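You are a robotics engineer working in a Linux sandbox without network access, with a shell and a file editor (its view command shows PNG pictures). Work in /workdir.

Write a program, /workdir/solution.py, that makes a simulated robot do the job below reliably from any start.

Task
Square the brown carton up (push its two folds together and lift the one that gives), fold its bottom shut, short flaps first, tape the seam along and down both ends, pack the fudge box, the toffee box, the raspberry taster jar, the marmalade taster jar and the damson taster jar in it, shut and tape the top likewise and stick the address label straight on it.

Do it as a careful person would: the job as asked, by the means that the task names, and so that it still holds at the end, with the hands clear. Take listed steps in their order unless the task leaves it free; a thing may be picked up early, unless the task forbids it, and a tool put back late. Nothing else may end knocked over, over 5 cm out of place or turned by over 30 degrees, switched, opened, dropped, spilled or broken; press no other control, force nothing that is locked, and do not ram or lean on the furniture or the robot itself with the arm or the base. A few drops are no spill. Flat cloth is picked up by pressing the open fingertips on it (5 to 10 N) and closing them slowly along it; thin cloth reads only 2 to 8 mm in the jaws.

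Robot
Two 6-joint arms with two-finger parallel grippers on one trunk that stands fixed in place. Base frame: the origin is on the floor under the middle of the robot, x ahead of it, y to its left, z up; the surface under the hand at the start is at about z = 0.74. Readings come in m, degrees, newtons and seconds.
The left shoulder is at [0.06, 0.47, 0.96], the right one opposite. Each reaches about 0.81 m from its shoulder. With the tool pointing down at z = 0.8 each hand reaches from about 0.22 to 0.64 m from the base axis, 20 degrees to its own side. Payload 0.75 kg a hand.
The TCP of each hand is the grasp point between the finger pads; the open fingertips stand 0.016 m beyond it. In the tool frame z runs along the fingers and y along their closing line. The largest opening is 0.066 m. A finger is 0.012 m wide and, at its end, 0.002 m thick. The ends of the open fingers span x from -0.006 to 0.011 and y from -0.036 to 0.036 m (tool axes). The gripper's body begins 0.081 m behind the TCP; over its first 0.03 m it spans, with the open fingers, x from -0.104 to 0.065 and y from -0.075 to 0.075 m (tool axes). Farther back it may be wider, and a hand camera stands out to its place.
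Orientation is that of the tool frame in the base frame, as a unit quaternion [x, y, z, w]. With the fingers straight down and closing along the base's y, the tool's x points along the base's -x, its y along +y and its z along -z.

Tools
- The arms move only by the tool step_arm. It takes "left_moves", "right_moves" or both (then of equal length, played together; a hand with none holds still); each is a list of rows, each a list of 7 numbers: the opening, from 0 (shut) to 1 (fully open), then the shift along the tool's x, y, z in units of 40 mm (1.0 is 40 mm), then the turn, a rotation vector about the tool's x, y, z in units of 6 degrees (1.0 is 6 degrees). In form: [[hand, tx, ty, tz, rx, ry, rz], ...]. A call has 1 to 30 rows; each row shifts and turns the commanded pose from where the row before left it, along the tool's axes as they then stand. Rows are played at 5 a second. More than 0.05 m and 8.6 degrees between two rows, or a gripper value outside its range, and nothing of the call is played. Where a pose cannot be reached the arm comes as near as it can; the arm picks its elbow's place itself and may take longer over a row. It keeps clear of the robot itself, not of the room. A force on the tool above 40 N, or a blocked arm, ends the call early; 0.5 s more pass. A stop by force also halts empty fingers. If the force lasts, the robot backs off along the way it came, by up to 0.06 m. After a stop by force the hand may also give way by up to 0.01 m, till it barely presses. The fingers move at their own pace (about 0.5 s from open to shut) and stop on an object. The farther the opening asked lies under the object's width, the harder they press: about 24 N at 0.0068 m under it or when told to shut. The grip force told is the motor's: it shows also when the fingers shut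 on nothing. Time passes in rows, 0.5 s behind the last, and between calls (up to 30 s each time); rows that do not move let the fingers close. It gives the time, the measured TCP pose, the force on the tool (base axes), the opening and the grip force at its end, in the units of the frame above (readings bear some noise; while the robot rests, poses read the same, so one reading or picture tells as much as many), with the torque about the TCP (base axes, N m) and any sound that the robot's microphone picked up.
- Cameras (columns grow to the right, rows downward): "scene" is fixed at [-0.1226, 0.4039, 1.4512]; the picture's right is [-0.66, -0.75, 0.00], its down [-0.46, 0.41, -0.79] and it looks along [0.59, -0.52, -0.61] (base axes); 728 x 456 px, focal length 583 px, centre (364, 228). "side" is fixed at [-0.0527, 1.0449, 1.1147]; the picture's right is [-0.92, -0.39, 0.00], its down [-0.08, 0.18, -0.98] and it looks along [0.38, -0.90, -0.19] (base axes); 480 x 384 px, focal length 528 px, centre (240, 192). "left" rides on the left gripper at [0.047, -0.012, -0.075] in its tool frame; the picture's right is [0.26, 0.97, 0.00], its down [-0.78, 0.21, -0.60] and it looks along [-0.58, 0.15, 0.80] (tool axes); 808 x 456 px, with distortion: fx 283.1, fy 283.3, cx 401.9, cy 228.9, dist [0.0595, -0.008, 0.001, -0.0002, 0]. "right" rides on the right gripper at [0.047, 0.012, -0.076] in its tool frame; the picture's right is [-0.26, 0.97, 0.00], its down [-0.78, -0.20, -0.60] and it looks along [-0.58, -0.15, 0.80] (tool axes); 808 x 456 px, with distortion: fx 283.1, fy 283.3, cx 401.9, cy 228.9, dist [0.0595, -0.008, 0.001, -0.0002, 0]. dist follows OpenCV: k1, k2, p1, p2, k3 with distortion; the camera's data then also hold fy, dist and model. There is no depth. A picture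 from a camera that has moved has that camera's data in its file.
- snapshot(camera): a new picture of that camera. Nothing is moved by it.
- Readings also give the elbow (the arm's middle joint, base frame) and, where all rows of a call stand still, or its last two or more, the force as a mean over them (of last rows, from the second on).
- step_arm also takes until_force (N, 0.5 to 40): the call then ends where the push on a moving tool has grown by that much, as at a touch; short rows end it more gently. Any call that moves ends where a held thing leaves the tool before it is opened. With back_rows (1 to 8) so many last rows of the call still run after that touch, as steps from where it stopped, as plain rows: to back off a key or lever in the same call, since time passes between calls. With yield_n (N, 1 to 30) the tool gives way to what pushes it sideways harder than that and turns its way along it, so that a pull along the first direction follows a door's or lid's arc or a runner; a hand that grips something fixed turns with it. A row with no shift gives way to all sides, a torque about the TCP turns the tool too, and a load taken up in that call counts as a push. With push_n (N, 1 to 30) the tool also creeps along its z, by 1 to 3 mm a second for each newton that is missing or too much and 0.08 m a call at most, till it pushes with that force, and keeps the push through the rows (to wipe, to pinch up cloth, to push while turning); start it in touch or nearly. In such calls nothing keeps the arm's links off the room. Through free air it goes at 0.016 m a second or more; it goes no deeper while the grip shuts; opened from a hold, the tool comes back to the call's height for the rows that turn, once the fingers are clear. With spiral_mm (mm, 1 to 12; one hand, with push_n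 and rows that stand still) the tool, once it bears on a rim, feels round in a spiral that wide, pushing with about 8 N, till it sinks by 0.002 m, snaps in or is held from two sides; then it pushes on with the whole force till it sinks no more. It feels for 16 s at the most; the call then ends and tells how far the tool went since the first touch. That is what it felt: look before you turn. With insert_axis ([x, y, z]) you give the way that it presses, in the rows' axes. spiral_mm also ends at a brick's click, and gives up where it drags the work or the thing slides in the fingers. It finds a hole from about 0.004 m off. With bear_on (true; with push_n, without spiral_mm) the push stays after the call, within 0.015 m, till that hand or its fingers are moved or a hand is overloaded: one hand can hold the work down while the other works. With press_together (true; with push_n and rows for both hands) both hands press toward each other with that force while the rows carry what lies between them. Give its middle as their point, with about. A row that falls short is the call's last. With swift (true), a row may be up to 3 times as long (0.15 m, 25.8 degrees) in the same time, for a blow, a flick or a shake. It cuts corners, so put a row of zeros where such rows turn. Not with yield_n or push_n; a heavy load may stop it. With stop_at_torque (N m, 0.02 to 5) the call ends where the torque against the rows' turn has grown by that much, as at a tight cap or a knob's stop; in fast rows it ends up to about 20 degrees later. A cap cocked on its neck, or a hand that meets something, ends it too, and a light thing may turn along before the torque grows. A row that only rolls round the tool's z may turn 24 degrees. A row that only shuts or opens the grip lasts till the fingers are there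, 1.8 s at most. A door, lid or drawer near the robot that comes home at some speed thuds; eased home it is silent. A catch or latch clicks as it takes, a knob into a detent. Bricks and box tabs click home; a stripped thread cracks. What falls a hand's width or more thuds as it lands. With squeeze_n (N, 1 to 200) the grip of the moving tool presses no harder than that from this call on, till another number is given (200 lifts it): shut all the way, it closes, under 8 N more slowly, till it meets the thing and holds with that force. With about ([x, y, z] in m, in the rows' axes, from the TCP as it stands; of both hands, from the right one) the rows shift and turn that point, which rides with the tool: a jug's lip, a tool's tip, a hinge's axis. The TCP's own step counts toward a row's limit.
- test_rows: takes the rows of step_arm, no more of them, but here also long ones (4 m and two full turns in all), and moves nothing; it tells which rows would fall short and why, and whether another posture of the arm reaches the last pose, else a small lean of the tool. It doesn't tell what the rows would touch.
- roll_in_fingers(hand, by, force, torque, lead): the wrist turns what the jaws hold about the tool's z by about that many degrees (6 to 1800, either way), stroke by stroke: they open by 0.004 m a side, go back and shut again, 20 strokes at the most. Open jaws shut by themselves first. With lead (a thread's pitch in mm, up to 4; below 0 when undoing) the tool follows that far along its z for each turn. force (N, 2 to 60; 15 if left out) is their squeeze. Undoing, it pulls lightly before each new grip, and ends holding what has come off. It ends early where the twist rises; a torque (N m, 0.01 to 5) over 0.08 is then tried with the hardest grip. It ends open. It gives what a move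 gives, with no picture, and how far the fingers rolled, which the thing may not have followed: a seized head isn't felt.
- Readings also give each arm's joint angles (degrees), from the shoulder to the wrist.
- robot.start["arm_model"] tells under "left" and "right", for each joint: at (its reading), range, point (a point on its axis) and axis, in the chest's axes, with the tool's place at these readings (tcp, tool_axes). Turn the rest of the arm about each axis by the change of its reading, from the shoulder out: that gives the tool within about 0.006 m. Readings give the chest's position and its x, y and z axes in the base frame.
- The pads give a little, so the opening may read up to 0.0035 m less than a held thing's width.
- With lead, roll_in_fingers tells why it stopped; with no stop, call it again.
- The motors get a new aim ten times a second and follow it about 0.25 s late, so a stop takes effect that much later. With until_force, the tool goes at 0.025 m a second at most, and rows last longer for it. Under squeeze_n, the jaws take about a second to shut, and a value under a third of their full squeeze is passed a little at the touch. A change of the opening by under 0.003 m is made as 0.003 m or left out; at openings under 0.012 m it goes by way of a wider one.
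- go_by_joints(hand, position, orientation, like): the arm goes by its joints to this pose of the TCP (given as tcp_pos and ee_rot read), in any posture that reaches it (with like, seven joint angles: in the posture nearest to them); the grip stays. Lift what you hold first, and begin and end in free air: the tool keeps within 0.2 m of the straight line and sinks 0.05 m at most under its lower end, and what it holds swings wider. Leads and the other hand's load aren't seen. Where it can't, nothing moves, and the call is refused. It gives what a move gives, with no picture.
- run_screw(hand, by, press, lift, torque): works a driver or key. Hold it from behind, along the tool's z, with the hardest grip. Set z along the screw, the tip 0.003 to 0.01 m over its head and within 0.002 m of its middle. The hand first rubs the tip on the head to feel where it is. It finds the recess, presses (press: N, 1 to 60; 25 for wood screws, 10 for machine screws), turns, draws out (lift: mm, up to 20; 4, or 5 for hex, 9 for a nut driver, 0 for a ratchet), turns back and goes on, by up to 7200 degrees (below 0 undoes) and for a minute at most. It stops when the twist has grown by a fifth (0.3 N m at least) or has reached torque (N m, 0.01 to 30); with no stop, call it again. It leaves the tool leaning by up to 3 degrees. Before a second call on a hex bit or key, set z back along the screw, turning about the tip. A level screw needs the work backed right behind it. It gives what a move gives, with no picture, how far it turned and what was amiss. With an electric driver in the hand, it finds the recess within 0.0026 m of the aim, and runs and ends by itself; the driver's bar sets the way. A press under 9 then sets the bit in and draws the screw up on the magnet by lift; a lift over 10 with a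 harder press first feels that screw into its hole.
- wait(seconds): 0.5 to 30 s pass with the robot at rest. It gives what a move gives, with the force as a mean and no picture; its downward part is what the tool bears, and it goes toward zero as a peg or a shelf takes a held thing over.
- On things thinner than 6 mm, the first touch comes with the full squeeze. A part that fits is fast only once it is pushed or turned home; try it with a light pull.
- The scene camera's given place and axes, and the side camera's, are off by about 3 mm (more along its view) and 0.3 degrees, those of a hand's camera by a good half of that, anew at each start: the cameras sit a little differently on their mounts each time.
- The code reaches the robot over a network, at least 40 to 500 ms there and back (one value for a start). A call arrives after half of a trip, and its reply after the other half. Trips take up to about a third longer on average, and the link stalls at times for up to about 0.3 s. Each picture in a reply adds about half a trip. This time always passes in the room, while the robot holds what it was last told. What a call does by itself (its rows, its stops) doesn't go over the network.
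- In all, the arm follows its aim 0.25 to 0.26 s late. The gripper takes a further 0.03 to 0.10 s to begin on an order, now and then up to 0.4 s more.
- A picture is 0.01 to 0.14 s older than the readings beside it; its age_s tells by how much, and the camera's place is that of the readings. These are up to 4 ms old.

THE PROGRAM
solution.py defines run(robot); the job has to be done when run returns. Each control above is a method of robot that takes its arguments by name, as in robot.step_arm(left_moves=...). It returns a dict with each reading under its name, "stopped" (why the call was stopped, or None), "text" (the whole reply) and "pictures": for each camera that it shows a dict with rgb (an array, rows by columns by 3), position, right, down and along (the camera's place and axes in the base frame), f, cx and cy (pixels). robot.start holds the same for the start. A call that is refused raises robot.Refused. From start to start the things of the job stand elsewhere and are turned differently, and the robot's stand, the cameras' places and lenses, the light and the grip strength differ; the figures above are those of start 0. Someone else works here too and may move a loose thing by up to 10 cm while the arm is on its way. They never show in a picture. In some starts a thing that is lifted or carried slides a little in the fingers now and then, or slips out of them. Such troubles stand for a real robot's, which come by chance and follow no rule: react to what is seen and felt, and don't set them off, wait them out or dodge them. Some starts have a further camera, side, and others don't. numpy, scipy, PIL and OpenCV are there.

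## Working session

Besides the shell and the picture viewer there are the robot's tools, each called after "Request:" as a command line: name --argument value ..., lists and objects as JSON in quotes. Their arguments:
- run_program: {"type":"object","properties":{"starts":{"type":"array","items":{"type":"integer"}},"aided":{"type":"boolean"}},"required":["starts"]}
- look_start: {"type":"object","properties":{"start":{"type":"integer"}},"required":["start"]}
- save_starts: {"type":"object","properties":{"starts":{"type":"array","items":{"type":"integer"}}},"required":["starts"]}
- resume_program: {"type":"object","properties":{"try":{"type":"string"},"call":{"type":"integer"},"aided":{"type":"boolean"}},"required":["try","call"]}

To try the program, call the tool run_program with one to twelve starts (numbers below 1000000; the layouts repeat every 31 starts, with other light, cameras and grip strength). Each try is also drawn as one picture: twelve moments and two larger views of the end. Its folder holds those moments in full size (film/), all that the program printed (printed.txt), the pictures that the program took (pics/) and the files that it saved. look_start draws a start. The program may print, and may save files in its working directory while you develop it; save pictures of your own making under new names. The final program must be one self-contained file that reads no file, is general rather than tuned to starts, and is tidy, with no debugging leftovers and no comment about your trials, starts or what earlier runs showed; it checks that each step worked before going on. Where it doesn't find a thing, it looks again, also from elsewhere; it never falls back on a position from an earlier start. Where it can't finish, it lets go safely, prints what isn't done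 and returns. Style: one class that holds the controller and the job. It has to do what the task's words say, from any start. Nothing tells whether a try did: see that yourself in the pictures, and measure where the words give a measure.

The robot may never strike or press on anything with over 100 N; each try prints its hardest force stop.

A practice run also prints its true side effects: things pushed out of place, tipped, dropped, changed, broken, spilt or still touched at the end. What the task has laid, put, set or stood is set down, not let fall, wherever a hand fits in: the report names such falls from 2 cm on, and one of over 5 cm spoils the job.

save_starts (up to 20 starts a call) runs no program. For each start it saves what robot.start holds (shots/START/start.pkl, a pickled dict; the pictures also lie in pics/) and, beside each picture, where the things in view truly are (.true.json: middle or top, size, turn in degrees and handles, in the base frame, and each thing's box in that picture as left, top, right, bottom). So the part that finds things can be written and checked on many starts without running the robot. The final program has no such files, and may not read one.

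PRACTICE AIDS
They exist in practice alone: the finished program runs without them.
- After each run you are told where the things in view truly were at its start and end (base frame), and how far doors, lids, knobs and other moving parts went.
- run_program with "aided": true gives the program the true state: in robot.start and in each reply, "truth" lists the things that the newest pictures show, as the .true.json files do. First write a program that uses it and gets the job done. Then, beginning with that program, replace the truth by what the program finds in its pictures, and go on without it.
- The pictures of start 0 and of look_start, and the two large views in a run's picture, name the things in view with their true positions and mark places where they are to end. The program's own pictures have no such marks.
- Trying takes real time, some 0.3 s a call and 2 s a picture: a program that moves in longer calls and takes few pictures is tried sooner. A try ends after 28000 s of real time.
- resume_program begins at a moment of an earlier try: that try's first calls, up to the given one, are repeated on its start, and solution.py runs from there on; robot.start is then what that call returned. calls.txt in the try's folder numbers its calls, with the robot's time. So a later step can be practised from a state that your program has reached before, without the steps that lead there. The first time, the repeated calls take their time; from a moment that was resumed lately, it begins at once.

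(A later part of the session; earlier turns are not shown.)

```bash
cd /workdir; cat src/g_tape.py; cat src/c_look.py
```

```text
    # ---------------------------------------------------------------- taping

    def hold_gun(self, twist=0.0):
        self.gun_axes, origin = gun_in_hand(np.r_[twist, self.seat[1:]])
        self.contact['right'], self.load['right'] = origin + self.gun_axes @ ROLLER, origin + GUN @ self.gun_axes.T

    def see_gun(self):
        """Measures by the hand's own camera how the gun lies in the fingers; tells whether it can be used so."""
        self.check_gun()
        (view,), (p, R) = self.pictures('right'), self.pose('right')
        view = view._replace(position=R.T @ (view.position - p), axes=R.T @ view.axes, clear=np.ones_like(view.clear))
        model, doubt = raised(MODELS['tape gun'], -GUN_MIDDLE), np.array([5, 0, 1, 100, 5]) * 1e-4
        fits = [refine([view], model, gun_in_hand, np.array([0, droop, slide, 0, 0.0]), (16, 8, 3), doubt)
                for droop in (0, 8) for slide in (-8, 0, 8)]
        self.seat, edges = max(fits, key=lambda pair: pair[1])
        self.debug('seat', self.seat.round(1), round(edges, 2))
        self.hold_gun()
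        return edges > 0.15 and -6 < self.seat[1] < 14 and self.seat[2] > -20

    def check_gun(self):
        self.check(0.019 < self.width('right') < 0.029, 'the tape gun is not in the fingers')

    def over_gun(self, up, grip):
        """The hand above the gun's place. It tilts as it rises, or its wrist would come straight."""
        home = self.gun_home
        return Aim(home.p + Z * up, turn(np.cross(Z, home.p - shoulder('right')), -up * 130) @ home.R, grip)

    @staticmethod
    def gun_grasp(place, yaw):
        tool = frame([sin(GUN_TILT), 0, -cos(GUN_TILT)], x=X)
        grasps = [Aim(np.r_[place, GUN_MIDDLE] + turn(Z, yaw) @ HANDLE, turn(Z, yaw + askew) @ tool, 0.9) for askew in (0, -3, 3, -6, -9, 6)]
        return max(grasps, key=lambda aim: min(6, leeway(inverse('right', aim.p, aim.R))))

    def take_gun(self):
        for _ in range(4):
            for up in (0.07, 0.035):
                self.gun_home = self.gun_grasp(*self.places['tape gun'])
                self.travel(right=self.over_gun(up, 1.0))
                if self.locate('tape gun', 'right', from_here=True) > 0.012:
                    break
            else:
                break
        self.gun_home, self.gun_place = self.gun_grasp(*self.places['tape gun']), self.gun_place or self.places['tape gun']
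        self.travel(right=self.over_gun(0.035, 0.9))
        self.move(0.08, right=self.gun_home)
        self.settle('right')
        self.grip('right', 0)
        self.check_gun()
        self.held['right'], self.gun_width, self.seat = 'tape gun', self.width('right'), np.zeros(5)
        self.hold_gun()
        self.move(0.08, right=self.over_gun(0.08, 0.0))
        self.mark('gun taken')

    def gun_aim(self, along, up, lean):
        """The roller's middle over the seam; a positive lean points the nose along it."""
        R = turn(Z, self.yaw) @ turn(X, lean) @ np.column_stack([-Z, -Y, -X]) @ self.gun_axes.T
        return Aim(self.on_carton(along, 0, up) - R @ self.contact['right'], R, 0.0)

    def dab(self, stretch, harder):
        """Presses the roller on place after place; rolled under load, the gun would slip.

        It still twists a little, and prises the jaws apart by as much."""
        normal, across = self.way(np.sign(stretch.along), 0, 0) if stretch.along else -Z, self.way(0, 1, 0)
        press, sense, sunk, aside = self.way(stretch.along, 0, -stretch.down) * harder, -1 if stretch.along < 0 else 1, 0.0, 0.0
        for place in stretch.places:
            for _ in range(3):
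                aim = shifted(self.gun_aim(*place), normal * sunk + across * aside, push=press / 12)
                self.move(0.05, hold=2, right=[aim, aim, aim._replace(push=press)])
                self.note(place)
                self.check_gun()
                meant = aim.p + aim.R @ self.contact['right'] - across * aside
                self.hold_gun(sense * 6.5 * max(0.0, (self.width('right') - self.gun_width) * 1000 - 0.1) ** 0.72)
                astray = self.point('right', self.contact['right']) - meant
                sunk, aside = np.clip(sunk + astray @ normal, -0.015, 0.01), np.clip(aside - astray @ across / 2, -0.012, 0.012)
                self.move(right=aim)
                if abs(astray @ normal) < 0.004 and abs(astray[2]) < 0.009:
                    break
        self.move(0.05, right=shifted(self.aim['right'], -normal * 0.008, push=(0, 0, 0)))

    def tape_stretch(self, stretch):
        """Dabs until the tape has been heard to come off the roll as often as it should."""
        self.move(0.05, right=[self.gun_aim(*place) for place in stretch.way])
        for harder in (1, 1.15, 1.3):
            self.check(self.see_gun(), 'the tape gun has slipped in the fingers')
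            self.move(0.05, right=self.gun_aim(*stretch.way[-1]))
            self.settle('right')
            self.rips = 0
            self.dab(stretch, harder)
            self.debug('rips', self.rips, 'of', stretch.rips)
            if self.rips >= stretch.rips - (harder > 1.2):
                return
        self.return_gun()
        raise Mishap('the tape does not stick')

    def hold_flaps(self, aim):
        self.held['left'], self.weight = 'flaps', aim
        self.move(0.08, left=aim)

    def beside_seam(self, force=0.0):
        return self.push_aim('far', 90, 0.02, 0.03, self.tool(32, 10, 0), 0.0, force)

    def step_aside(self):
        """The left hand leaves the seam, which the tape now holds, and steadies the carton by its far flap."""
        left, beside = self.weight._replace(push=(0, 0, 0)), self.beside_seam()
        self.move(left=[left, shifted(left, self.way(0.03, 0, 0.04)), shifted(left, self.way(0.03, 0.08, 0.04)), shifted(beside, Z * 0.04), beside])
        self.hold_flaps(self.beside_seam(10))

    def tape_on(self):
        """Tapes the stretches that are left: up the first end, along the top and down the last end."""
        self.hold_flaps(self.weight)
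        if self.held['right'] and not self.see_gun():
            self.return_gun()
        if not self.held['right']:
            self.take_gun()
            self.check(self.see_gun(), 'the tape gun has slipped in the fingers')
        along, up, lean = self.untaped[0].way[0]
        self.travel(right=self.gun_aim(along, up + 0.025 * (up > 0), lean))
        while self.untaped:
            if len(self.untaped) == 2 and self.weight.grip:
                self.step_aside()
            self.tape_stretch(self.untaped[0])
            self.mark(f'stretch {len(self.untaped)}')
            self.untaped.pop(0)

    def return_gun(self):
        """Lays the gun down where it was; its nose touches first, and it turns level in the fingers."""
        if not self.held['right']:
            self.take_gun()
        self.gun_home = self.gun_grasp(*self.gun_place)
        self.travel(right=self.over_gun(0.08, 0.0))
        self.see_gun()
        slid = self.gun_home.R @ self.gun_axes @ X * self.seat[2] / 1000 * [1, 1, 0]
        self.move(0.08, right=shifted(self.over_gun(0.04, 0.0), slid))
        self.settle('right')
        self.move(0.03, right=shifted(self.gun_home, slid, grip=0.0), hold=2)
        self.mark('gun down')
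        self.let_go('right', 0.8)
        self.record('tape gun', *self.gun_place)
        self.move(0.08, right=self.over_gun(0.07, 1.0))
        self.check(self.locate('tape gun', 'right', from_here=True) < 0.03, 'the tape gun is not in its place')

    def tape(self):
        try:
            self.attempt(self.tape_on, 4)
            self.move(0.08, right=[self.gun_aim(*place) for place in ((END + 0.02, -0.02, -50), (END + 0.035, 0.04, -15), (0.1, 0.08, 0))])
            self.hold_gun()
        finally:
            self.held['left'] = None
        left = self.weight._replace(push=(0, 0, 0))
        self.move(left=[left, shifted(left, self.way(0, 0.02, 0.06))])

    def seal(self):
        """Folds the upper flaps shut, unless tape holds them already, and tapes what is left of the seam."""
        if self.held['right']:
            self.return_gun()
        self.locate_carton(*LONG)
        if self.long_angles().min() < 80:
            self.shut()
            self.untaped, self.weight = list(STRETCHES), self.aim['left']
            self.mark('seal')
        elif self.untaped:
            self.travel(left=shifted(self.beside_seam(), Z * 0.04))
            self.weight = self.beside_seam(10)
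        if self.untaped:
            self.tape()
        self.attempt(self.return_gun)
        self.locate_carton(*LONG)
        self.mark('taped')
        self.check(self.long_angles().min() >= 80, 'the tape does not hold the flaps')

    # ---------------------------------------------------------------- looking

    def look(self, camera):
        """A new picture, with the arms masked out."""
        data = self.robot.snapshot(camera=camera)['pictures'][camera]
        lens = np.array([[data['f'], 0, data['cx']], [0, data.get('fy', data['f']), data['cy']], [0, 0, 1]])
        place = np.array(data['position']), camera_axes(data)
        if camera in HANDS:
            position, axes = self.mount[camera]
            R = place[1] @ axes.T
            place = inverse(camera, place[0] - R @ position, R)
            place = self.joints(camera) if place is None else place
        view = View(camera, data['rgb'], lens, np.array(data.get('dist', np.zeros(5)), float), place,
                    *self.camera_pose(camera, place), None)
        return view._replace(clear=self.unhidden(view))

    def camera_pose(self, camera, place):
        """A camera's true position and axes, from its given place or from its arm's joint readings."""
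        error = self.mount_error[camera]
        if camera not in HANDS:
            return place[0] + error[:3] + self.rise, exp(error[3:]) @ place[1]
        (p, R), (position, axes) = forward(camera, place + self.offset[camera]), self.mount[camera]
        return p + R @ (position + error[:3]) + self.rise, R @ exp(error[3:]) @ axes

    def unhidden(self, view):
        """The pixels that no arm covers."""
        clear = np.ones(view.rgb.shape[:2], np.uint8)
        for hand in HANDS:
            (p, R), joints = self.pose(hand), linkage(hand, self.joints(hand) + self.offset[hand])[2]
            parts = [p + part @ R.T for part in finger_shapes(self.width(hand)) + [self.load[hand]]]
            if hand != view.camera:
                cube = shell(*[(-0.04, 0.04)] * 3, 1)
                parts += [p + part @ R.T for part in HAND_PARTS]
                parts += [np.vstack([a + (b - a) * t + cube for t in np.linspace(0, 1, 6)])
                          for a, b in ((joints[1], joints[2]), (joints[2], joints[3]))]
            for part in parts:
                pixels, depth = project(view, part)
                if (depth > 0.01).sum() > 2:
                    cv2.fillConvexPoly(clear, cv2.convexHull(pixels[depth > 0.01].astype(np.int32)), 0)
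        return cv2.erode(clear, np.ones((15, 15), np.uint8))

    def pictures(self, *cameras):
        """Lets the arms come to rest first."""
        self.follow({h: [self.aim[h]] for h in HANDS if h in cameras})
        return [self.look(camera) for camera in cameras]

    def survey(self, swing):
        """Pictures of the table from many postures; they also tell the errors of the arms' readings."""
        views = []
        for posture in np.radians(np.add(SURVEY, [swing, 0, 0, 0, 0, 2 * swing])):
            self.travel(**{h: Aim(*forward(h, posture + self.offset[h]), 1.0) for h in HANDS})
            views += self.pictures(*HANDS)
        return views + [self.look('scene')]

    def calibrate(self, views):
        """Finds the joint offsets and camera mounts with which the rays to matched features meet."""
        first, second, rays = match_features(views)
        if len(first) < 300:
            raise Mishap('the cameras show too little to calibrate the arms')

        def misses(x):
            for h, values in zip(HANDS, x[:24].reshape(2, 12)):
                self.offset[h], self.mount_error[h] = values[:6] * JOINT_ERROR, values[6:] * MOUNT_ERROR
            self.mount_error['scene'] = x[24:] * MOUNT_ERROR * 1.7
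            positions, axes = map(np.array, zip(*(self.camera_pose(v.camera, v.place) for v in views)))
            a, b = (np.einsum('nij,nj->ni', axes[index], ray) for index, ray in zip((first, second), rays))
            u, w = (np.cross(positions[second] - positions[first], ray) for ray in (a, b))
            return np.r_[(u * b).sum(1) / np.sqrt((u * u + w * w).sum(1)) * 283, x * 0.5]
        x = np.zeros(30)
        for pixels in (10, 3, 1, 0.5):
            x = least_squares(misses, x, loss='cauchy', f_scale=pixels, max_nfev=12).x
        if np.median(np.abs(misses(x))) > 0.6:
            raise Mishap('the pictures do not agree with the arms')
        self.aim = {h: Aim(*self.pose(h), 1.0) for h in HANDS}
        return [v._replace(**dict(zip(('position', 'axes'), self.camera_pose(v.camera, v.place)))) for v in views]

    def study(self):
        """Calibrates the arms and finds the things; it looks again from other postures where that fails."""
        self.blocks['unknown'] = [slab((0.25, 0.75), (-0.6, 0.6), (TABLE, 0.86)), slab((0.69, 1), (-0.7, 0.7), (TABLE, 1.1))]
        views = self.calibrate(self.survey(self.random.uniform(-8, 0) if self.offset['left'].any() else 0))
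        for name, model in MODELS.items():
            found = fit(views, model, (0.47, 0, 0), (0.25, 0.55, TURNS[name]), 0.022 if name == 'carton' else 0.016)
            self.check(believed(found, model), f'the {name} is nowhere to be seen')
            self.record(name, found.place, found.yaw)
        self.map_table(views)
        self.find_level(views)
        del self.blocks['unknown']

    def find_level(self, views):
        """How high the things seem to stand tells how high the arms truly do."""
        heights = []
        for name in (*GOODS, 'label'):
            place, yaw = self.places[name]
            shift, _ = refine(views, MODELS[name], lambda x: (turn(Z, yaw), np.r_[place, 0] + x / 1000), np.zeros(3), (4, 1))
            heights.append(shift[2] / 1000)
        self.rise = self.rise - Z * np.clip(np.mean(sorted(heights)[1:-1]), -0.007, 0.007)
        self.aim = {h: Aim(*self.pose(h), 1.0) for h in HANDS}
        self.debug('rise', np.round(heights, 4) * 1000)

    def map_table(self, views):
        """Notes how much bare table there is round each point of the grid, and where the leaflet stands."""
        hue, saturation, value = colours = top_view(views, GRID)
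        usual = [np.median(channel) for channel in colours]
        bare = (np.abs(hue - usual[0]) < 8) & (np.abs(saturation - usual[1]) < 0.13) & (value > 0.55 * usual[2])
        bare |= gap(GRID.reshape(-1, 3), [self.blocks[name][0] for name in GOODS]).reshape(bare.shape) < 0.04
        self.room = cv2.distanceTransform(np.pad(cv2.medianBlur(bare.astype(np.uint8), 3), 1), cv2.DIST_L2, 5)[1:-1, 1:-1] * 0.01
        white = (saturation < 0.22) & (value > 0.75 * usual[2]) & (GRID[..., 0] > 0.6)
        count, patches = cv2.connectedComponents(cv2.morphologyEx(white.astype(np.uint8), cv2.MORPH_OPEN, np.ones((3, 3))))
        if count > 1:
            patch = patches == 1 + np.bincount(patches.ravel())[1:].argmax()
            foot = GRID[patch.argmax(0), np.arange(patch.shape[1])][patch.any(0)]
            foot = foot[foot[:, 0] < np.percentile(foot[:, 0], 30) + 0.04]
            slope, _, _, _ = theilslopes(foot[:, 0], foot[:, 1])
            y = (foot[0, 1] + foot[-1, 1]) / 2
            self.record_leaflet((np.percentile(foot[:, 0] - slope * (foot[:, 1] - y), 30) - 0.005, y), -math.degrees(slope), np.ptp(foot[:, 1]))

    def record_leaflet(self, foot, yaw, width):
        """It leans back from its foot."""
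        R, half = turn(Y, 16), np.array([0.05, width / 2, 0.16])
        self.blocks['leaflet'] = [moved(Block(Z * TABLE + R @ (half * [1, 0, 1]), R, half), foot, yaw)]

    def record(self, name, place, yaw):
        self.places[name] = np.array(place[:2]), yaw
        self.blocks[name] = [moved(block._replace(centre=block.centre + Z * self.underlay(name, place)), place, yaw) for block in BULK[name]]

    def on_flat(self, places, margin=0.0):
        """Which of the places lie on the carton while it is flat."""
        if self.opened or 'carton' not in self.places:
            return False
        place, yaw = self.places['carton']
        return (np.abs((places - place) @ turn(Z, yaw)[:2, :2]) < BULK['carton'][0].half[:2] - margin).all(-1)

    def underlay(self, name, place):
        return 0.011 if name in GOODS and self.on_flat(place) else 0.0

    def record_carton(self, rim, yaw, **flaps):
        self.rim, self.yaw, self.flaps = np.array(rim), yaw, {**self.flaps, **flaps}
        self.blocks['carton'] = [moved(block, rim, yaw, 0.004) for block in carton_model(rim[2], self.flaps).blocks]

    def view_aims(self, hands, target, bearing, distance):
        """Clear postures near the present ones in which each hand's camera sees the target between the fingers."""
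        aims, other = {}, None
        for hand in hands:
            sight, here = frame([-0.34, 0.09 * SIDE[hand], 0.94], x=X), self.solve(hand, self.aim[hand])
            out, options = unit((target - shoulder(hand)) * [1, 1, 0]), []
            for aside, slope, roll in itertools.product((0, -25, 25), (52, 66), range(0, 360, 30)):
                look = turn(Z, bearing + aside) @ out * cos(slope) - Z * sin(slope)
                R = turn(look, roll) @ frame(look, x=Z) @ sight.T
                aim = Aim(target - look * distance - R @ self.mount[hand][0], R, 1.0)
                q = inverse(hand, aim.p, R)
                clear = self.clearance(hand, q, other=other) if leeway(q) > 4 else 0
                if clear > 0.01:
                    options.append((min(clear / 0.04, 1) - 0.1 * np.linalg.norm(q - here) - (abs(aside) + slope) / 200, aim, q))
            if options:
                _, aims[hand], other = max(options, key=lambda option: option[0])
        return aims

    def find(self, name, model, target, yaw, turns, hands, from_here=False):
        """Looks for a thing near where it was, from one side after another; gives its fit and the pictures."""
        for bearing in (None,) * from_here + (0, 40, -40):
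            if bearing is not None:
                aims = self.view_aims(hands, target, bearing, 0.3 if name in GOODS else 0.34)
                if not aims:
                    continue
                self.travel(**aims)
            views, reach = self.pictures(*hands, 'scene'), 0.11 if not bearing else 0.22
            found = fit(views, model, (*target[:2], yaw), (reach, reach, turns))
            if believed(found, model) and fit(views[:-1], model, (*found.place, found.yaw), (0, 0, 0), 0).shown > 0.2:
                return found, views
        raise Mishap(f'the {name} is nowhere to be seen')

    def locate(self, name, *hands, from_here=False):
        """Finds a thing again; tells how far it is from where it was."""
        place, yaw = self.places[name]
        target = np.r_[place, self.blocks[name][0].centre[2]]
        found, _ = self.find(name, raised(MODELS[name], self.underlay(name, place)), target, yaw if name not in GOODS else 0, TURNS[name], hands, from_here)
        self.record(name, found.place, found.yaw)
        return np.linalg.norm(found.place - place)

    def locate_carton(self, *flaps):
        """Finds the standing carton again, and the angles of the flaps named."""
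        height = self.rim[2]
        found, views = self.find('carton', carton_model(height, self.flaps), self.rim - Z * 0.02, self.yaw, 20, HANDS)
        for flap in flaps:
            self.flaps[flap] = likeliest(views, lambda angle: carton_model(height, {**self.flaps, flap: angle}), range(-75, 91, 5), found)
        if flaps:
            found = fit(views, carton_model(height, self.flaps), (*found.place, found.yaw), (0.006, 0.006, 3), 0.004)
        self.record_carton(np.r_[found.place, height], found.yaw)
```

```bash
cd /workdir; cat src/a_vision.py src/a_world.py; cat dev/dg.py
```

```text
def camera_axes(data):
    return Rotation.from_matrix(np.column_stack([data['right'], data['down'], data['along']])).as_matrix()


def project(view, points):
    """Pixel and depth of each point."""
    x, y, depth = np.tensordot(view.axes.T.astype(np.float32), (points - view.position).astype(np.float32), (1, -1))
    x, y = (np.clip(v / np.maximum(depth, 1e-3), -50, 50) for v in (x, y))
    (k1, k2, p1, p2, _), ((fx, _, cx), (_, fy, cy), _) = view.distortion.tolist(), view.lens.tolist()
    square = np.minimum(x * x + y * y, 3.0)
    bulge = 1 + square * (k1 + k2 * square) + 2 * (x * p2 + y * p1)
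    return np.stack([(x * bulge + square * p2) * fx + cx, (y * bulge + square * p1) * fy + cy], -1), depth


def match_features(views):
    """For features seen in two views: the two views' numbers, and the rays in each camera's own frame."""
    sift, found = cv2.SIFT_create(1200, contrastThreshold=0.012), []
    for view in views:
        keys, marks = sift.detectAndCompute(cv2.cvtColor(view.rgb, cv2.COLOR_RGB2GRAY), view.clear)
        xy = cv2.undistortPoints(cv2.KeyPoint_convert(keys)[:, None], view.lens, view.distortion)[:, 0]
        found.append((xy, np.sqrt(marks / marks.sum(1, keepdims=True))))
    rows = []
    for (i, (a, marks)), (j, (b, others)) in itertools.combinations(enumerate(found), 2):
        pairs = np.array([[*a[m.queryIdx], 1, *b[m.trainIdx], 1, i, j] for m, n in cv2.BFMatcher().knnMatch(marks, others, k=2)
                          if m.distance < 0.72 * n.distance])
        if len(pairs) >= 12:
            agree = cv2.findEssentialMat(pairs[:, 0:2], pairs[:, 3:5], np.eye(3), cv2.RANSAC, 0.999, 0.004)[1]
            if agree is not None and agree.sum() >= 10:
                rows += list(pairs[agree[:, 0] > 0][::1 + agree.sum() // 80])
    rows = np.array(rows).reshape(-1, 8)
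    rays = [ray / np.linalg.norm(ray, axis=1, keepdims=True) for ray in (rows[:, 0:3], rows[:, 3:6])]
    return rows[:, 6].astype(int), rows[:, 7].astype(int), rays


def features(view, colour):
    """For each pixel: the way an edge runs (as cosine and sine of twice its angle), whether it has the colour, and 1.

    All four are zero where an arm is in the way."""
    rgb = cv2.GaussianBlur(view.rgb.astype(np.float32), (0, 0), 0.8)
    image = cv2.transform(cv2.log(rgb + 15), 2.5 * np.eye(3) - 0.5)
    gx, gy = (cv2.Sobel(image, -1, dx, 1 - dx, scale=1 / 8) for dx in (1, 0))
    xx, yy, xy = (cv2.transform(product, np.ones((1, 3))) for product in (gx * gx, gy * gy, gx * gy))
    strength = xx + yy + EDGE ** 2
    tinted = np.zeros_like(strength)
    if colour:
        hue, saturation, value = cv2.split(cv2.cvtColor(rgb / 255, cv2.COLOR_RGB2HSV))
        tinted = np.clip(np.minimum(saturation - colour.saturation[0], colour.saturation[1] - saturation) / 0.12 + 0.5, 0, 1)
        tinted *= (np.abs((hue - colour.hue + 180) % 360 - 180) <= colour.tolerance) & (value > colour.value)
    return cv2.merge([layer * view.clear for layer in ((yy - xx) / strength, -2 * xy / strength, tinted, np.ones_like(tinted))])


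def softened(image, size):
    """Features for a search in steps of so many pixels. Only edges count that stand out from the grain round them."""
    shrink = max(1, int(size / 2.5))
    soft = cv2.resize(image, None, fx=1 / shrink, fy=1 / shrink, interpolation=cv2.INTER_AREA)
    soft = cv2.GaussianBlur(soft, (0, 0), max(0.8, 0.56 * size / shrink))
    cosine, sine, tinted, shown = cv2.split(soft)
    window, gain = (1 + 2 * round((7 + 2 * size) / shrink),) * 2, max(1.0, float(size) / 5)
    return cv2.merge([(way - cv2.blur(way, window) * shown) * gain for way in (cosine, sine)] + [tinted, shown])


def samples(model, pitch):
    """Points on a model's edges with the way that the edge runs, then its coloured spots, which have none."""
    rows = [np.c_[np.reshape(model.spots, (-1, 3)), np.zeros((len(model.spots), 3))]]
    for block, axis in itertools.product(model.blocks, range(3)):
        count = round(2 * block.half[axis] / pitch - 0.2)
        ticks = [(2 * np.arange(count) + 1) / max(count, 1) - 1 if k == axis else (-1, 1) for k in range(3)]
        points = block.centre + (np.stack(np.meshgrid(*ticks), -1).reshape(-1, 3) * block.half) @ block.R.T
        rows.append(np.c_[points, np.tile(block.R[:, axis], (len(points), 1))])
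    for x, y, z, radius in model.rings:
        rows.append([[x + radius * cos(a), y + radius * sin(a), z, -sin(a), cos(a), 0]
                     for a in np.linspace(0, 360, max(12, round(6 * radius / pitch)), endpoint=False)])
    return np.hsplit(np.vstack(rows), 2)


def in_sight(points, eye, blocks):
    seen = np.ones(len(points), bool)
    for block in blocks:
        start, end = (points - block.centre) @ block.R, (eye - block.centre) @ block.R
        with np.errstate(divide='ignore', invalid='ignore'):
            cuts = (np.array([-1, 1])[:, None, None] * (block.half - 0.0002) - start) / (end - start)
        seen &= np.maximum(cuts.min(0).max(1), 0) > np.minimum(cuts.max(0).min(1), 1)
    return seen


def placed(points, poses, shift=1):
    """The points at each pose (x, y, yaw in radians)."""
    x, y, yaw = poses.T[:, :, None].astype(np.float32)
    c, s, (px, py, pz) = np.cos(yaw), np.sin(yaw), points.T.astype(np.float32)
    return np.stack([c * px - s * py + x * shift, s * px + c * py + y * shift, pz + 0 * x], -1)


def support(view, image, model, points, ways, poses):
    """How well the picture bears out each point at each pose, and whether it shows that point at all."""
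    x, y, yaw = np.median(poses, axis=0)
    seen = in_sight(points, spin(2, -yaw) @ (view.position - [x, y, 0]), model.blocks)
    result = np.zeros((2, len(poses), len(points)), np.float32)
    if seen.any():
        world = placed(points[seen], poses)
        pixels, depth = project(view, world)
        run = project(view, world + 0.002 * placed(ways[seen], poses, 0))[0] - pixels
        u, v = run[..., 0], run[..., 1]
        pixels = ((pixels + 0.5) / round(len(view.rgb) / len(image)) - 0.5).astype(np.float32)
        found = cv2.remap(image, pixels, None, cv2.INTER_LINEAR) * (depth > 0.03)[..., None]
        along = (found[..., 0] * (u * u - v * v) + found[..., 1] * 2 * u * v) / (u * u + v * v + 1e-9)
        result[:, :, seen] = np.where(ways[seen].any(1), along, found[..., 2]), found[..., 3]
    return result


def fit(views, model, guess, spread, step=0.012):
    """The pose (x, y, yaw) within the spread of a guess at which a model lies best on the pictures' edges and colours.

    The best poses of a coarse search, and the guess itself, are followed up in ever finer steps."""
    images = [features(view, model.colour).astype(np.float16) for view in views]
    points, _ = samples(model, 0.01)
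    scale = np.array([1, 1, 1 / np.sqrt((points[:, :2] ** 2).sum(1).mean())]) * (np.array(spread) > 0)
    guess, spread = (np.array([x, y, math.radians(yaw)]) for x, y, yaw in (guess, spread))

    def grid(about, counts):
        return about + np.array(list(itertools.product(*(range(-n, n + 1) for n in counts)))) * scale * step

    def tally(groups):
        """For each pose of each group: the support of the edges and of the spots, and how much of both is shown."""
        points, ways = samples(model, max(0.008, 1.5 * step))
        parts = np.column_stack([part / max(1, part.sum()) for part in (ways.any(1), ~ways.any(1))]).astype(np.float32)
        sums = [np.zeros((2, len(poses), 2)) for poses in groups]
        for view, image in zip(views, images):
            distance = np.linalg.norm(view.position - [*np.median(groups[0], axis=0)[:2], TABLE])
            image = softened(image.astype(np.float32), view.lens[0, 0] * step / distance)
            for poses, total in zip(groups, sums):
                for k in range(0, len(poses), 500):
                    total[:, k:k + 500] += support(view, image, model, points, ways, poses[k:k + 500]) @ parts
        return sums
    groups, keep, own = [grid(guess, np.ceil(spread / (scale * step + 1e-9)).astype(int))], 20, guess
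    while True:
        found = []
        for poses, (borne, shown) in zip(groups, tally(groups)):
            scores = borne / (shown + 1) @ [2, 1]
            for _ in range(keep if len(groups) == 1 else 1):
                best = scores.argmax()
                found.append((scores[best], poses[best], *borne[best] / (shown[best] + 0.01), shown[best, 0]))
                scores[(np.abs(poses - poses[best]) <= 2.1 * scale * step).all(1)] = -np.inf
        own = found[-1][1] if len(groups) > 1 else own
        found.sort(key=lambda entry: -entry[0])
        if step < 0.0005:
            _, pose, *quality = found[0]
            return Fit(pose[:2], math.degrees(pose[2]), *quality)
        step, keep = step / 2, max(1, keep * 3 // 5)
        groups = [grid(pose, 2 * (scale > 0)) for pose in [entry[1] for entry in found[:keep]] + [own]]


def refine(views, model, placing, values, sizes, doubt=0.0):
    """The values, near those given, by which `placing` lays a model best on the pictures' edges; and its support.

    It makes a rotation and a shift of them. They are doubted as they grow."""
    points, ways = samples(model._replace(spots=()), 0.004)
    images = [features(view, None) for view in views]

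    def cost(x, blurred):
        R, shift = placing(x)
        local = [view._replace(position=R.T @ (view.position - shift), axes=R.T @ view.axes) for view in views]
        borne, shown = sum(support(v, image, model, points, ways, np.zeros((1, 3))) for v, image in zip(local, blurred)).sum((1, 2))
        return np.sum(doubt * x * x) - borne / (shown + 10)
    for size in sizes:
        simplex = values + np.eye(len(values) + 1, len(values), -1) * math.sqrt(size)
        best = minimize(cost, values, ([softened(image, size) for image in images],), 'Nelder-Mead',
                        options=dict(initial_simplex=simplex, xatol=0.1, fatol=0.001))
        values = best.x
    return values, -best.fun


def believed(found, model):
    return found.shown > 0.4 and found.edges > model.least and (found.tint > 0.3 or not model.colour)


def likeliest(views, make, values, found):
    """The value for which the model made of it, lying as found, is best borne out by the pictures."""
    images, pose = [softened(features(v, None), 3) for v in views], np.r_[found.place, math.radians(found.yaw)]

    def score(value):
        model = make(value)
        points, ways = samples(model, 0.008)
        borne, shown = sum(support(v, image, model, points, ways, pose[None]) for v, image in zip(views, images)).sum((1, 2))
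        return borne - 0.1 * shown
    return max(values, key=score)


def top_view(views, points):
    """The colour at each of an array of points, as most pictures have it: hue, saturation and value."""
    layers = []
    for view in views:
        pixels, depth = project(view, points)
        shown = cv2.remap(view.clear, pixels.astype(np.float32), None, cv2.INTER_NEAREST) * (depth > 0.03) > 0
        layers.append(np.ma.array(cv2.remap(view.rgb, pixels.astype(np.float32), None, cv2.INTER_LINEAR), mask=np.dstack([~shown] * 3)))
    return cv2.split(cv2.cvtColor(np.ma.median(np.ma.stack(layers), axis=0).filled(0).astype(np.float32) / 255, cv2.COLOR_RGB2HSV))


def slab(x, y, z):
    """An upright block with the given extents."""
    low, high = np.array([x, y, z], float).T
    return Block((low + high) / 2, np.eye(3), (high - low) / 2)


def moved(block, place, yaw, margin=0.0):
    R = turn(Z, yaw)
    return Block(np.r_[place[:2], 0] + R @ block.centre, R @ block.R, block.half + margin)


def raised(model, by):
    return model._replace(blocks=[block._replace(centre=block.centre + Z * by) for block in model.blocks],
                          rings=[(x, y, z + by, radius) for x, y, z, radius in model.rings], spots=np.add(model.spots, Z * by))


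def jar_model(colour):
    top, radius = TABLE + JAR.size[2], JAR.size[0] / 2
    return Model((), [(0, 0, top, radius)], [(0.013 * cos(a), 0.013 * sin(a), top) for a in range(0, 360, 60)], colour, 0.17)


def box_model(size, colour):
    x, y, top = size[0] / 2, size[1] / 2, TABLE + size[2]
    spots = [(a * (x - 0.008), b * (y - 0.006), top) for a in np.linspace(-1, 1, 5) for b in (-1, 1)]
    return Model([slab((-x, x), (-y, y), (TABLE, top))], (), spots, colour, 0.15)


def gun_model():
    """Its handle, the roll with its hub, and the roller."""
    x, y, top = 0.0323, 0.0088, TABLE + 0.0537
    spots = [(a, -0.0165, TABLE + 0.0425) for a in np.linspace(-0.14, -0.04, 6)]
    spots += [(x + 0.026 * cos(a), y + 0.026 * sin(a), top) for a in range(0, 360, 60)]
    rings = [(x, y, top, 0.0536), (x, y, top, 0.0362), (0.1366, -0.0522, top + 0.001, 0.0105)]
    return Model([slab((-0.156, -0.0275), (-0.0268, -0.0062), (TABLE + 0.036, TABLE + 0.0425))], rings, spots, RED, 0.14)


def gun_in_hand(seat):
    """The gun's axes and origin in the tool frame.

    Its seat is how far it has twisted about the edge of the fingertips and drooped further, in degrees, and slid, in mm."""
    twist, tilt = turn(X, seat[0]), GUN_TILT + GUN_DROOP + seat[1]
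    R = frame([sin(tilt), 0, -cos(tilt)], x=X).T
    return twist @ R, Z * TIP / 2 - twist @ (R @ (HANDLE + seat[2:] / 1000) + Z * TIP / 2)


def label_model(height):
    x, y = np.array(LABEL) / 2
    spots = [(a, b, height) for a in np.linspace(-0.045, 0.045, 5) for b in (-0.033, 0.033)]
    return Model([slab((-x, x), (-y, y), (height - 0.0005, height))], (), spots, WHITE, 0.17)


def flat_model():
    """The flat carton's upper walls, a short and a long one. The dark slots between their flaps show best, and count thrice."""
    half, reach, top = (LENGTH + WIDTH) / 2, DEPTH / 2 + FLAP, TABLE + 0.012
    fold = half - WIDTH
    walls = [slab((0.004 - reach, reach - 0.004), (fold, half), (TABLE, top - 0.003)), slab((-reach, reach), (-half, fold), (TABLE, top))]
    slots = [slab(sorted((s * DEPTH / 2, s * (reach - 0.004))), (fold - 0.001, fold + 0.003), (top - 0.0001, top)) for s in (-1, 1)]
    spots = [(x, y, top) for x in np.linspace(-0.11, 0.11, 4) for y in np.linspace(-0.16, 0.16, 5)]
    return Model(walls + slots * 3, (), spots, BROWN, 0.16)


def tube_model(opened):
    """The carton lying on a long wall, with its short walls raised by so many degrees; its place is that of the upper wall."""
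    up, reach = np.array([0, -cos(opened), sin(opened)]), DEPTH / 2 + FLAP
    foot = np.array([0, WIDTH * cos(opened), TABLE + BOARD / 2])
    walls = [Block(foot + up * k * (WIDTH + BOARD), np.eye(3), np.array([reach, LENGTH / 2, BOARD / 2])) for k in (0, 1)]
    walls += [Block(foot + up * (WIDTH + BOARD) / 2 + Y * s * (LENGTH + BOARD) / 2, np.column_stack([X, up, np.cross(X, up)]),
                    np.array([reach - 0.004, WIDTH / 2, BOARD / 2])) for s in (-1, 1)]
    return Model(walls)


def carton_model(rim, flaps):
    """The standing carton: four walls, then its upper flaps, each folded in by its angle."""
    walls, leaves = [], []
    for name, (out, half, sunk) in FLAPS.items():
        side, width = np.cross(Z, out), (LENGTH + WIDTH) / 2 - half
        walls.append(Block(out * (half + BOARD / 2) + Z * (rim - sunk + TABLE) / 2, np.column_stack([out, side, Z]),
                           np.array([BOARD / 2, width + BOARD / 2, (rim - sunk - TABLE) / 2])))
        R = turn(-side, flaps[name]) @ walls[-1].R
        leaves.append(Block(out * (half + BOARD / 2) + Z * (rim - sunk) + R[:, 2] * FLAP / 2, R, np.array([BOARD / 2, width - 0.002, FLAP / 2])))
    return Model(walls + leaves)


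RED, BROWN, WHITE = Colour(4, 12, (0.35, 2), 0.2), Colour(34, 12, (0.2, 0.72), 0.3), Colour(0, 180, (-1, 0.22), 0.55)
MODELS = {'fudge box': box_model(GOODS['fudge box'].size, Colour(214, 16, (0.24, 2), 0.15)),
          'toffee box': box_model(GOODS['toffee box'].size, Colour(135, 30, (0.24, 2), 0.15)),
          'raspberry taster jar': jar_model(RED),
          'marmalade taster jar': jar_model(Colour(27, 9, (0.59, 2), 0.4)),
          'damson taster jar': jar_model(Colour(290, 30, (0.2, 2), 0.15)),
          'tape gun': gun_model(), 'label': label_model(FEEDER), 'carton': flat_model()}

# The room that each thing takes up, and how far it may be turned at the start.
BULK = {name: [slab(*np.outer(good.size[:2], [-0.5, 0.5]), (TABLE, TABLE + good.size[2]))] for name, good in GOODS.items()}
BULK['tape gun'] = [slab((-0.153, -0.02), (-0.03, -0.004), (TABLE, TABLE + 0.044)),
                    slab((0.06, 0.153), (-0.063, -0.015), (TABLE, TABLE + 0.058)),
                    *(moved(slab((-0.053, 0.053), (-0.022, 0.022), (TABLE, TABLE + 0.056)), (0.034, 0.0085), yaw) for yaw in range(0, 180, 45))]
BULK['label'] = [slab((-0.057, 0.0), (-0.038, 0.038), (FEEDER - 0.003, FEEDER)), slab((-0.03, 0.095), (-0.057, 0.057), (TABLE, FEEDER))]
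BULK['carton'] = [slab((-0.127, 0.127), (-0.18, 0.18), (TABLE, TABLE + 0.012))]
TURNS = {name: 0 if GOODS.get(name) is JAR else 90 if name in GOODS else 45 for name in MODELS}
FLARED = {'left': 0, 'right': 0, 'far': -50, 'near': -50}
UPRIGHT, UPSIDE_DOWN = TABLE + DEPTH + 0.002, TABLE + DEPTH + FLAP      # the height of the carton's rim

TUBE_GRIP = TABLE + 0.092       # the height at which it is clamped while it lies on a wall

# The part of the table that is searched, as points a centimetre apart.
GRID = np.stack(np.meshgrid(np.arange(0.19, 0.85, 0.01), np.arange(-0.7, 0.7, 0.01), TABLE, indexing='ij'), -1)[:, :, 0]
"""digest of run logs: dg.py RUN..."""
import sys,re,glob
for run in sys.argv[1:]:
  for f in sorted(glob.glob(f'/workdir/runs/{run}*/log.txt')):
    o=[]; rips=[]
    for l in open(f):
        w=l.split()
        if len(w)<3: continue
        t=' '.join(w[2:])
        if w[2]=='==': o.append(f'[{w[4]}@{w[0]}]')
        elif w[2]=='rips': o.append(f'{w[3]}/{w[5]}')
        elif w[2]=='seat':
            s=[float(x) for x in re.findall(r'-?[\d.]+',t)]
            if abs(s[1])>3 or abs(s[2])>4 or s[5]<0.22: o.append(f'seat({s[1]:.0f},{s[2]:.0f},q{s[5]})')
        elif w[2] in('WARN','carried','dragged','swing','DBG'): o.append(re.sub(r'; the commanded pose is.*?one|stopped in row \d+ |\(the readings[^)]*\)|\'','',t)[:150].replace('carried','c').replace('dragged','d'))
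        elif w[2]=='find':
            m=re.search(r'moved\[(-?\d+),(-?\d+)\].*?(err\[(-?\d+),(-?\d+)\] (\S+))?$',t); mv=abs(int(m[1]))+abs(int(m[2]))
            if mv>25 or m[3] and (max(abs(int(m[4])),abs(int(m[5])))>5 or abs(float(m[6]))>2): o.append(f'{w[3][:4]}:mv{m[1]},{m[2]}'+(f' e{m[4]},{m[5]},{m[6]}' if m[3] else ''))
        elif w[2]=='goods' and len(w)==8: o.append(t)
        elif w[2]=='tube' and len(w)<8: o.append(t)
        elif w[2]=='shifted': o.append('shift')
        last=w[1] if w[1].endswith('s') else ''
    print(f.split('/')[-2],*o,last,'\n')
```

```bash
cd /workdir; python3 dev/dg.py 074 | cut -c1-1300; ls runs/074_start2 | head -80 | tr '\n' ' '
```

```text
074_start11 [0@0] [1@37] c ras 4 [32,17] [31,40] c dam 4 [36,8] [39,40] c mar 4 [50,12] [55,18] c fud 4 [60,-12] [63,-54] [2@151] [3@181] tube 86 86.2 [0,1] [4@195] shift seat(10,0,q0.37) seat(9,-1,q0.33) 3/3 seat(10,0,q0.37) 3/3 seat(9,-1,q0.37) 9/9 seat(10,-1,q0.35) 5/3 seat(6,-4,q0.32) WARN recover taped the tape does not hold the flaps WARN recover taped (left hand): the force on the tool passed its limit at 42 N  (hand on the other arm) WARN failed 4 taped (left hand): the force on the tool passed its limit at 54 N  (hand on the other arm) @ [raise_flaps, bend_flaps, settle, follow] 729s 

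074_start14 [0@0] [1@37] c ras 4 [33,18] [33,40] c mar 4 [35,8] [41,40] c dam 4 [50,16] [55,22] cart:mv43,-46 e-1,-2,-0.7 WARN find carton flat moved[14,-4] q[0.21 0.95 0.65] err[12,-1] -1.2 c tof 4 [64,-29] [59,-28] d fud 4 [70,-17] [60,-20] d tof 4 [59,-28] [59,-29] [2@199] WARN recover half the carton did not open WARN find carton flat moved[14,-23] q[0.2 0.96 0.65] err[13,3] -1.6 WARN find carton flat moved[-1,-3] q[0.2 0.96 0.46] err[12,0] -1.2 [3@263] tube 84 83.4 [-1,3] [4@277] shift 3/3 3/3 9/9 5/3 seat(8,2,q0.34) WARN recover taped the tape does not hold the flaps cart:mv17,20 e4,-3,0.1 WARN recover bent flaps the flaps do not stand upright WARN failed 4 bent flaps the flaps do not stand upright @ [shut, raise_flaps, check, check] 854s 

074_start19 [0@0] [1@37] c ras 4 [36,17] [35,40] c mar 4 [46,19] [43,40] cart:mv15,-7 e7,-1,0.3 cart:mv0,0 e6,-1,0.1 dams:mv35,89 e1,1,0.0 c dam 4 [55,13] [55,16] d fud 1 [62,-6] [61,-8] c tof 3 [59,-17] [31,-8] c tof 4 [31,-8] [37,50] d fud 2 [61,-8] [57,-11] c fud 3 [57,-11] [37,-6] c fud 4 [37,-6] [37,60] [2@263] [3@285] tube 86 86.7 [1,1] [4@299] shift seat(8,-0,q0.35) seat(8,-1,q0.34) 3/3 seat(8,-0,q0.35) 3/3 seat(8,-1,q0.38) 9/9 seat(9,-1,q0.35) 3/3 seat(8,-1,q0.36) WARN recover taped the tape does not hold the flaps WARN recover taped (right hand): the force on the tool passed its limit at 43 N  WARN failed 4 taped (right hand): the force on the tool passed its limit at 41 N  (hand on the other arm) @ [raise_flaps, bend_flaps, move, follow] 752s 

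074_start2 [0@0] [1@37] c mar 4 [28,10] [29,40] c ras 4 [47,0] [55,14] c dam 4 [58,7] [49,40] [2@121] cart:mv6,-1 e6,-1,-0.3 [3@152] tube 84 83.3 [0,1] [4@166] shift 3/3 3/3 9/9 4/3 seat(-0,-6,q0.26) WARN recover taped the tape does not hold the flaps cart:mv-12,-13 e4,-1,-2.1 WARN recover bent flaps the flaps do not stand upright WARN failed 4 bent flaps the flaps do not stand upright @ [shut, raise_flaps, check, check] 741s 

074_start27 [0@0] [1@37] c ras 4 [34,10] [35,40] c dam 4 [42,13] [43,40] c mar 4 [51,-3] [55,14] [2@124] [3@145] tube 84 85.5 [-1,-2] [4@159] shift 3/3 4/3 8/9 9/9 seat(4,0,q0.36) 4/3 seat(10,1,q0.35) WARN recover taped the tape does not hold the flaps WARN recover taped (right hand): the force on the tool passed its limit at 41 N  (hand on the other arm) cart:mv19,18 e2,-3,0.1 WARN failed 4 bent flaps the flaps do not stand upright @ [shut, raise_flaps, check, check] 684s 

074_start37 [0@0] [1@37] c ras 4 [31,2] [31,40] c mar 4 [47,10] [47,40] c dam 4 [46,2] [55,14] d fud 4 [64,-19] [59,-22] [2@152] WARN find carton flat moved[19,0] q[0.19 0.96 0.76] err[20,-2] -0.1 [3@188] tube 82 79.9 [-1,4] [4@202] shift seat(10,-2,q0.38) seat(11,-2,q0.34) 2/3 seat(12,-2,q0.35) 3/3 seat(11,-2,q0.38) 3/3 seat(11,-2,q0.39) 9/9 seat(11,-1,q0.38) 3/3 seat(6,-6,q0.33) WARN recover taped the tape does not hold the flaps WARN recover taped (right hand): the force on the tool passed its limit at 42 N  (hand on the other arm) WARN failed 4 taped (right hand): the force on the tool passed its limit at 47 N  (hand on the other arm) @ [raise_flaps, bend_flaps, settle, follow] 755s 

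074_start55 [0@0] [1@37] c dam 4 [41,19] [41,40] c ras 4 [29,4] [29,40] c mar 4 [40,10] [35,46] d tof 4 [62,-21] [57,-20] d fud 1 [60,4] [55,0] d fud 2 [55,0] [57,-10] c fud 4 [57,-10] [59,-32] [2@186] [3@216] tube 84 84.1 [1,2] [4@230] shift seat(8,1,q0.35) seat(8,1,q0.32) 3/3 seat(9,2,q0.35) 3/3 seat(8,1,q0.37) 9/9 seat(8,2,q0.34) 3/3 seat(12,2,q0.39) WARN recover taped the tape does not hold the flaps WARN recover taped (left hand): the force on the tool passed its limit at 42 N  cart:mv10,19 e5,3,-1.6 WARN failed 4 bent flaps the flaps do not stand upright @ [shut, raise_flaps, check, check] 859s 

074_start8 [0@0] [1@37] WARN find raspberry moved[-75,75] q[0.38 0.5 1.81] err[-75,74] 0.0 WARN find raspberry moved[4,0] q[0.32 0.49 1.79] err[-70,75] 0.0 rasp:mv70,-75 e-1,-1,0.0 WARN find raspberry moved[-75,76] q[0.38 0.5 1.81] err[-75,75] 0.0 WARN find raspberry moved[5,1] q[0.31 0.43 1.75] err[-70,76] 0.0 rasp:mv69,-76 e-1,0,0.0 WARN recover the raspberry taster jar does not stay where it is WARN find raspberry moved[-74,75] q[0.37 0.5 1.81] err[-75,75] 0.0 WARN find raspberry moved[5,2] q[0.3 0.48 1.78] err[-70,77] 0.0 rasp:mv69,-77 e0,0,0.0 WARN find raspberry moved[-73,75] q[0.38 0.5 1.81] err[-73,75] 0.0 rasp:mv73,-75 e-1,0,0.0 WARN recover the raspberry taster jar does not stay where it is WARN find raspberry moved[-74,75] q[0.36 0.5 1.88] err[-75,75] 0.0 WARN find raspberry moved[6,1] q[0.3 0.43 1.75] err[-69,76] 0.0 rasp:mv68,-75 e-1,0,0.0 WARN find raspberry moved[-74,75] q[0.35 0.5 1.88] err[-75,76] 0.0 WARN find raspberry moved[6,0] q[0.3 0.41 1.74] err[-69,76] 0.0 rasp:mv69,-76 e0,0,0.0 WARN recover the raspberry taster jar does not stay where it is WARN find raspberry moved[-74,76] q[0.36 0.5 1.88] err[-75,76] 0.0 WARN find raspberry moved[5,0] q[0.31 0.45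 1.77] err[-70,76] 0.0 rasp:mv69,-76 e-1,0,0.0 WARN find raspberry moved[-74,75] q[0.36 0.5 1.87] err[-75,76

1.ck 2.ck 3.ck 4.ck calls.txt film film.png find0041.views find0046.views find0061.views find0067.views find0087.views find0095.views find0099.views find0105.views find0126.views find0134.views find0157.views find0171.views find0191.views find0236.views find0240.views find0370.views find0375.views find0386.views find0401.views find0411.views find0426.views first.pkl log.txt pics printed.txt solution.py survey.views 
```

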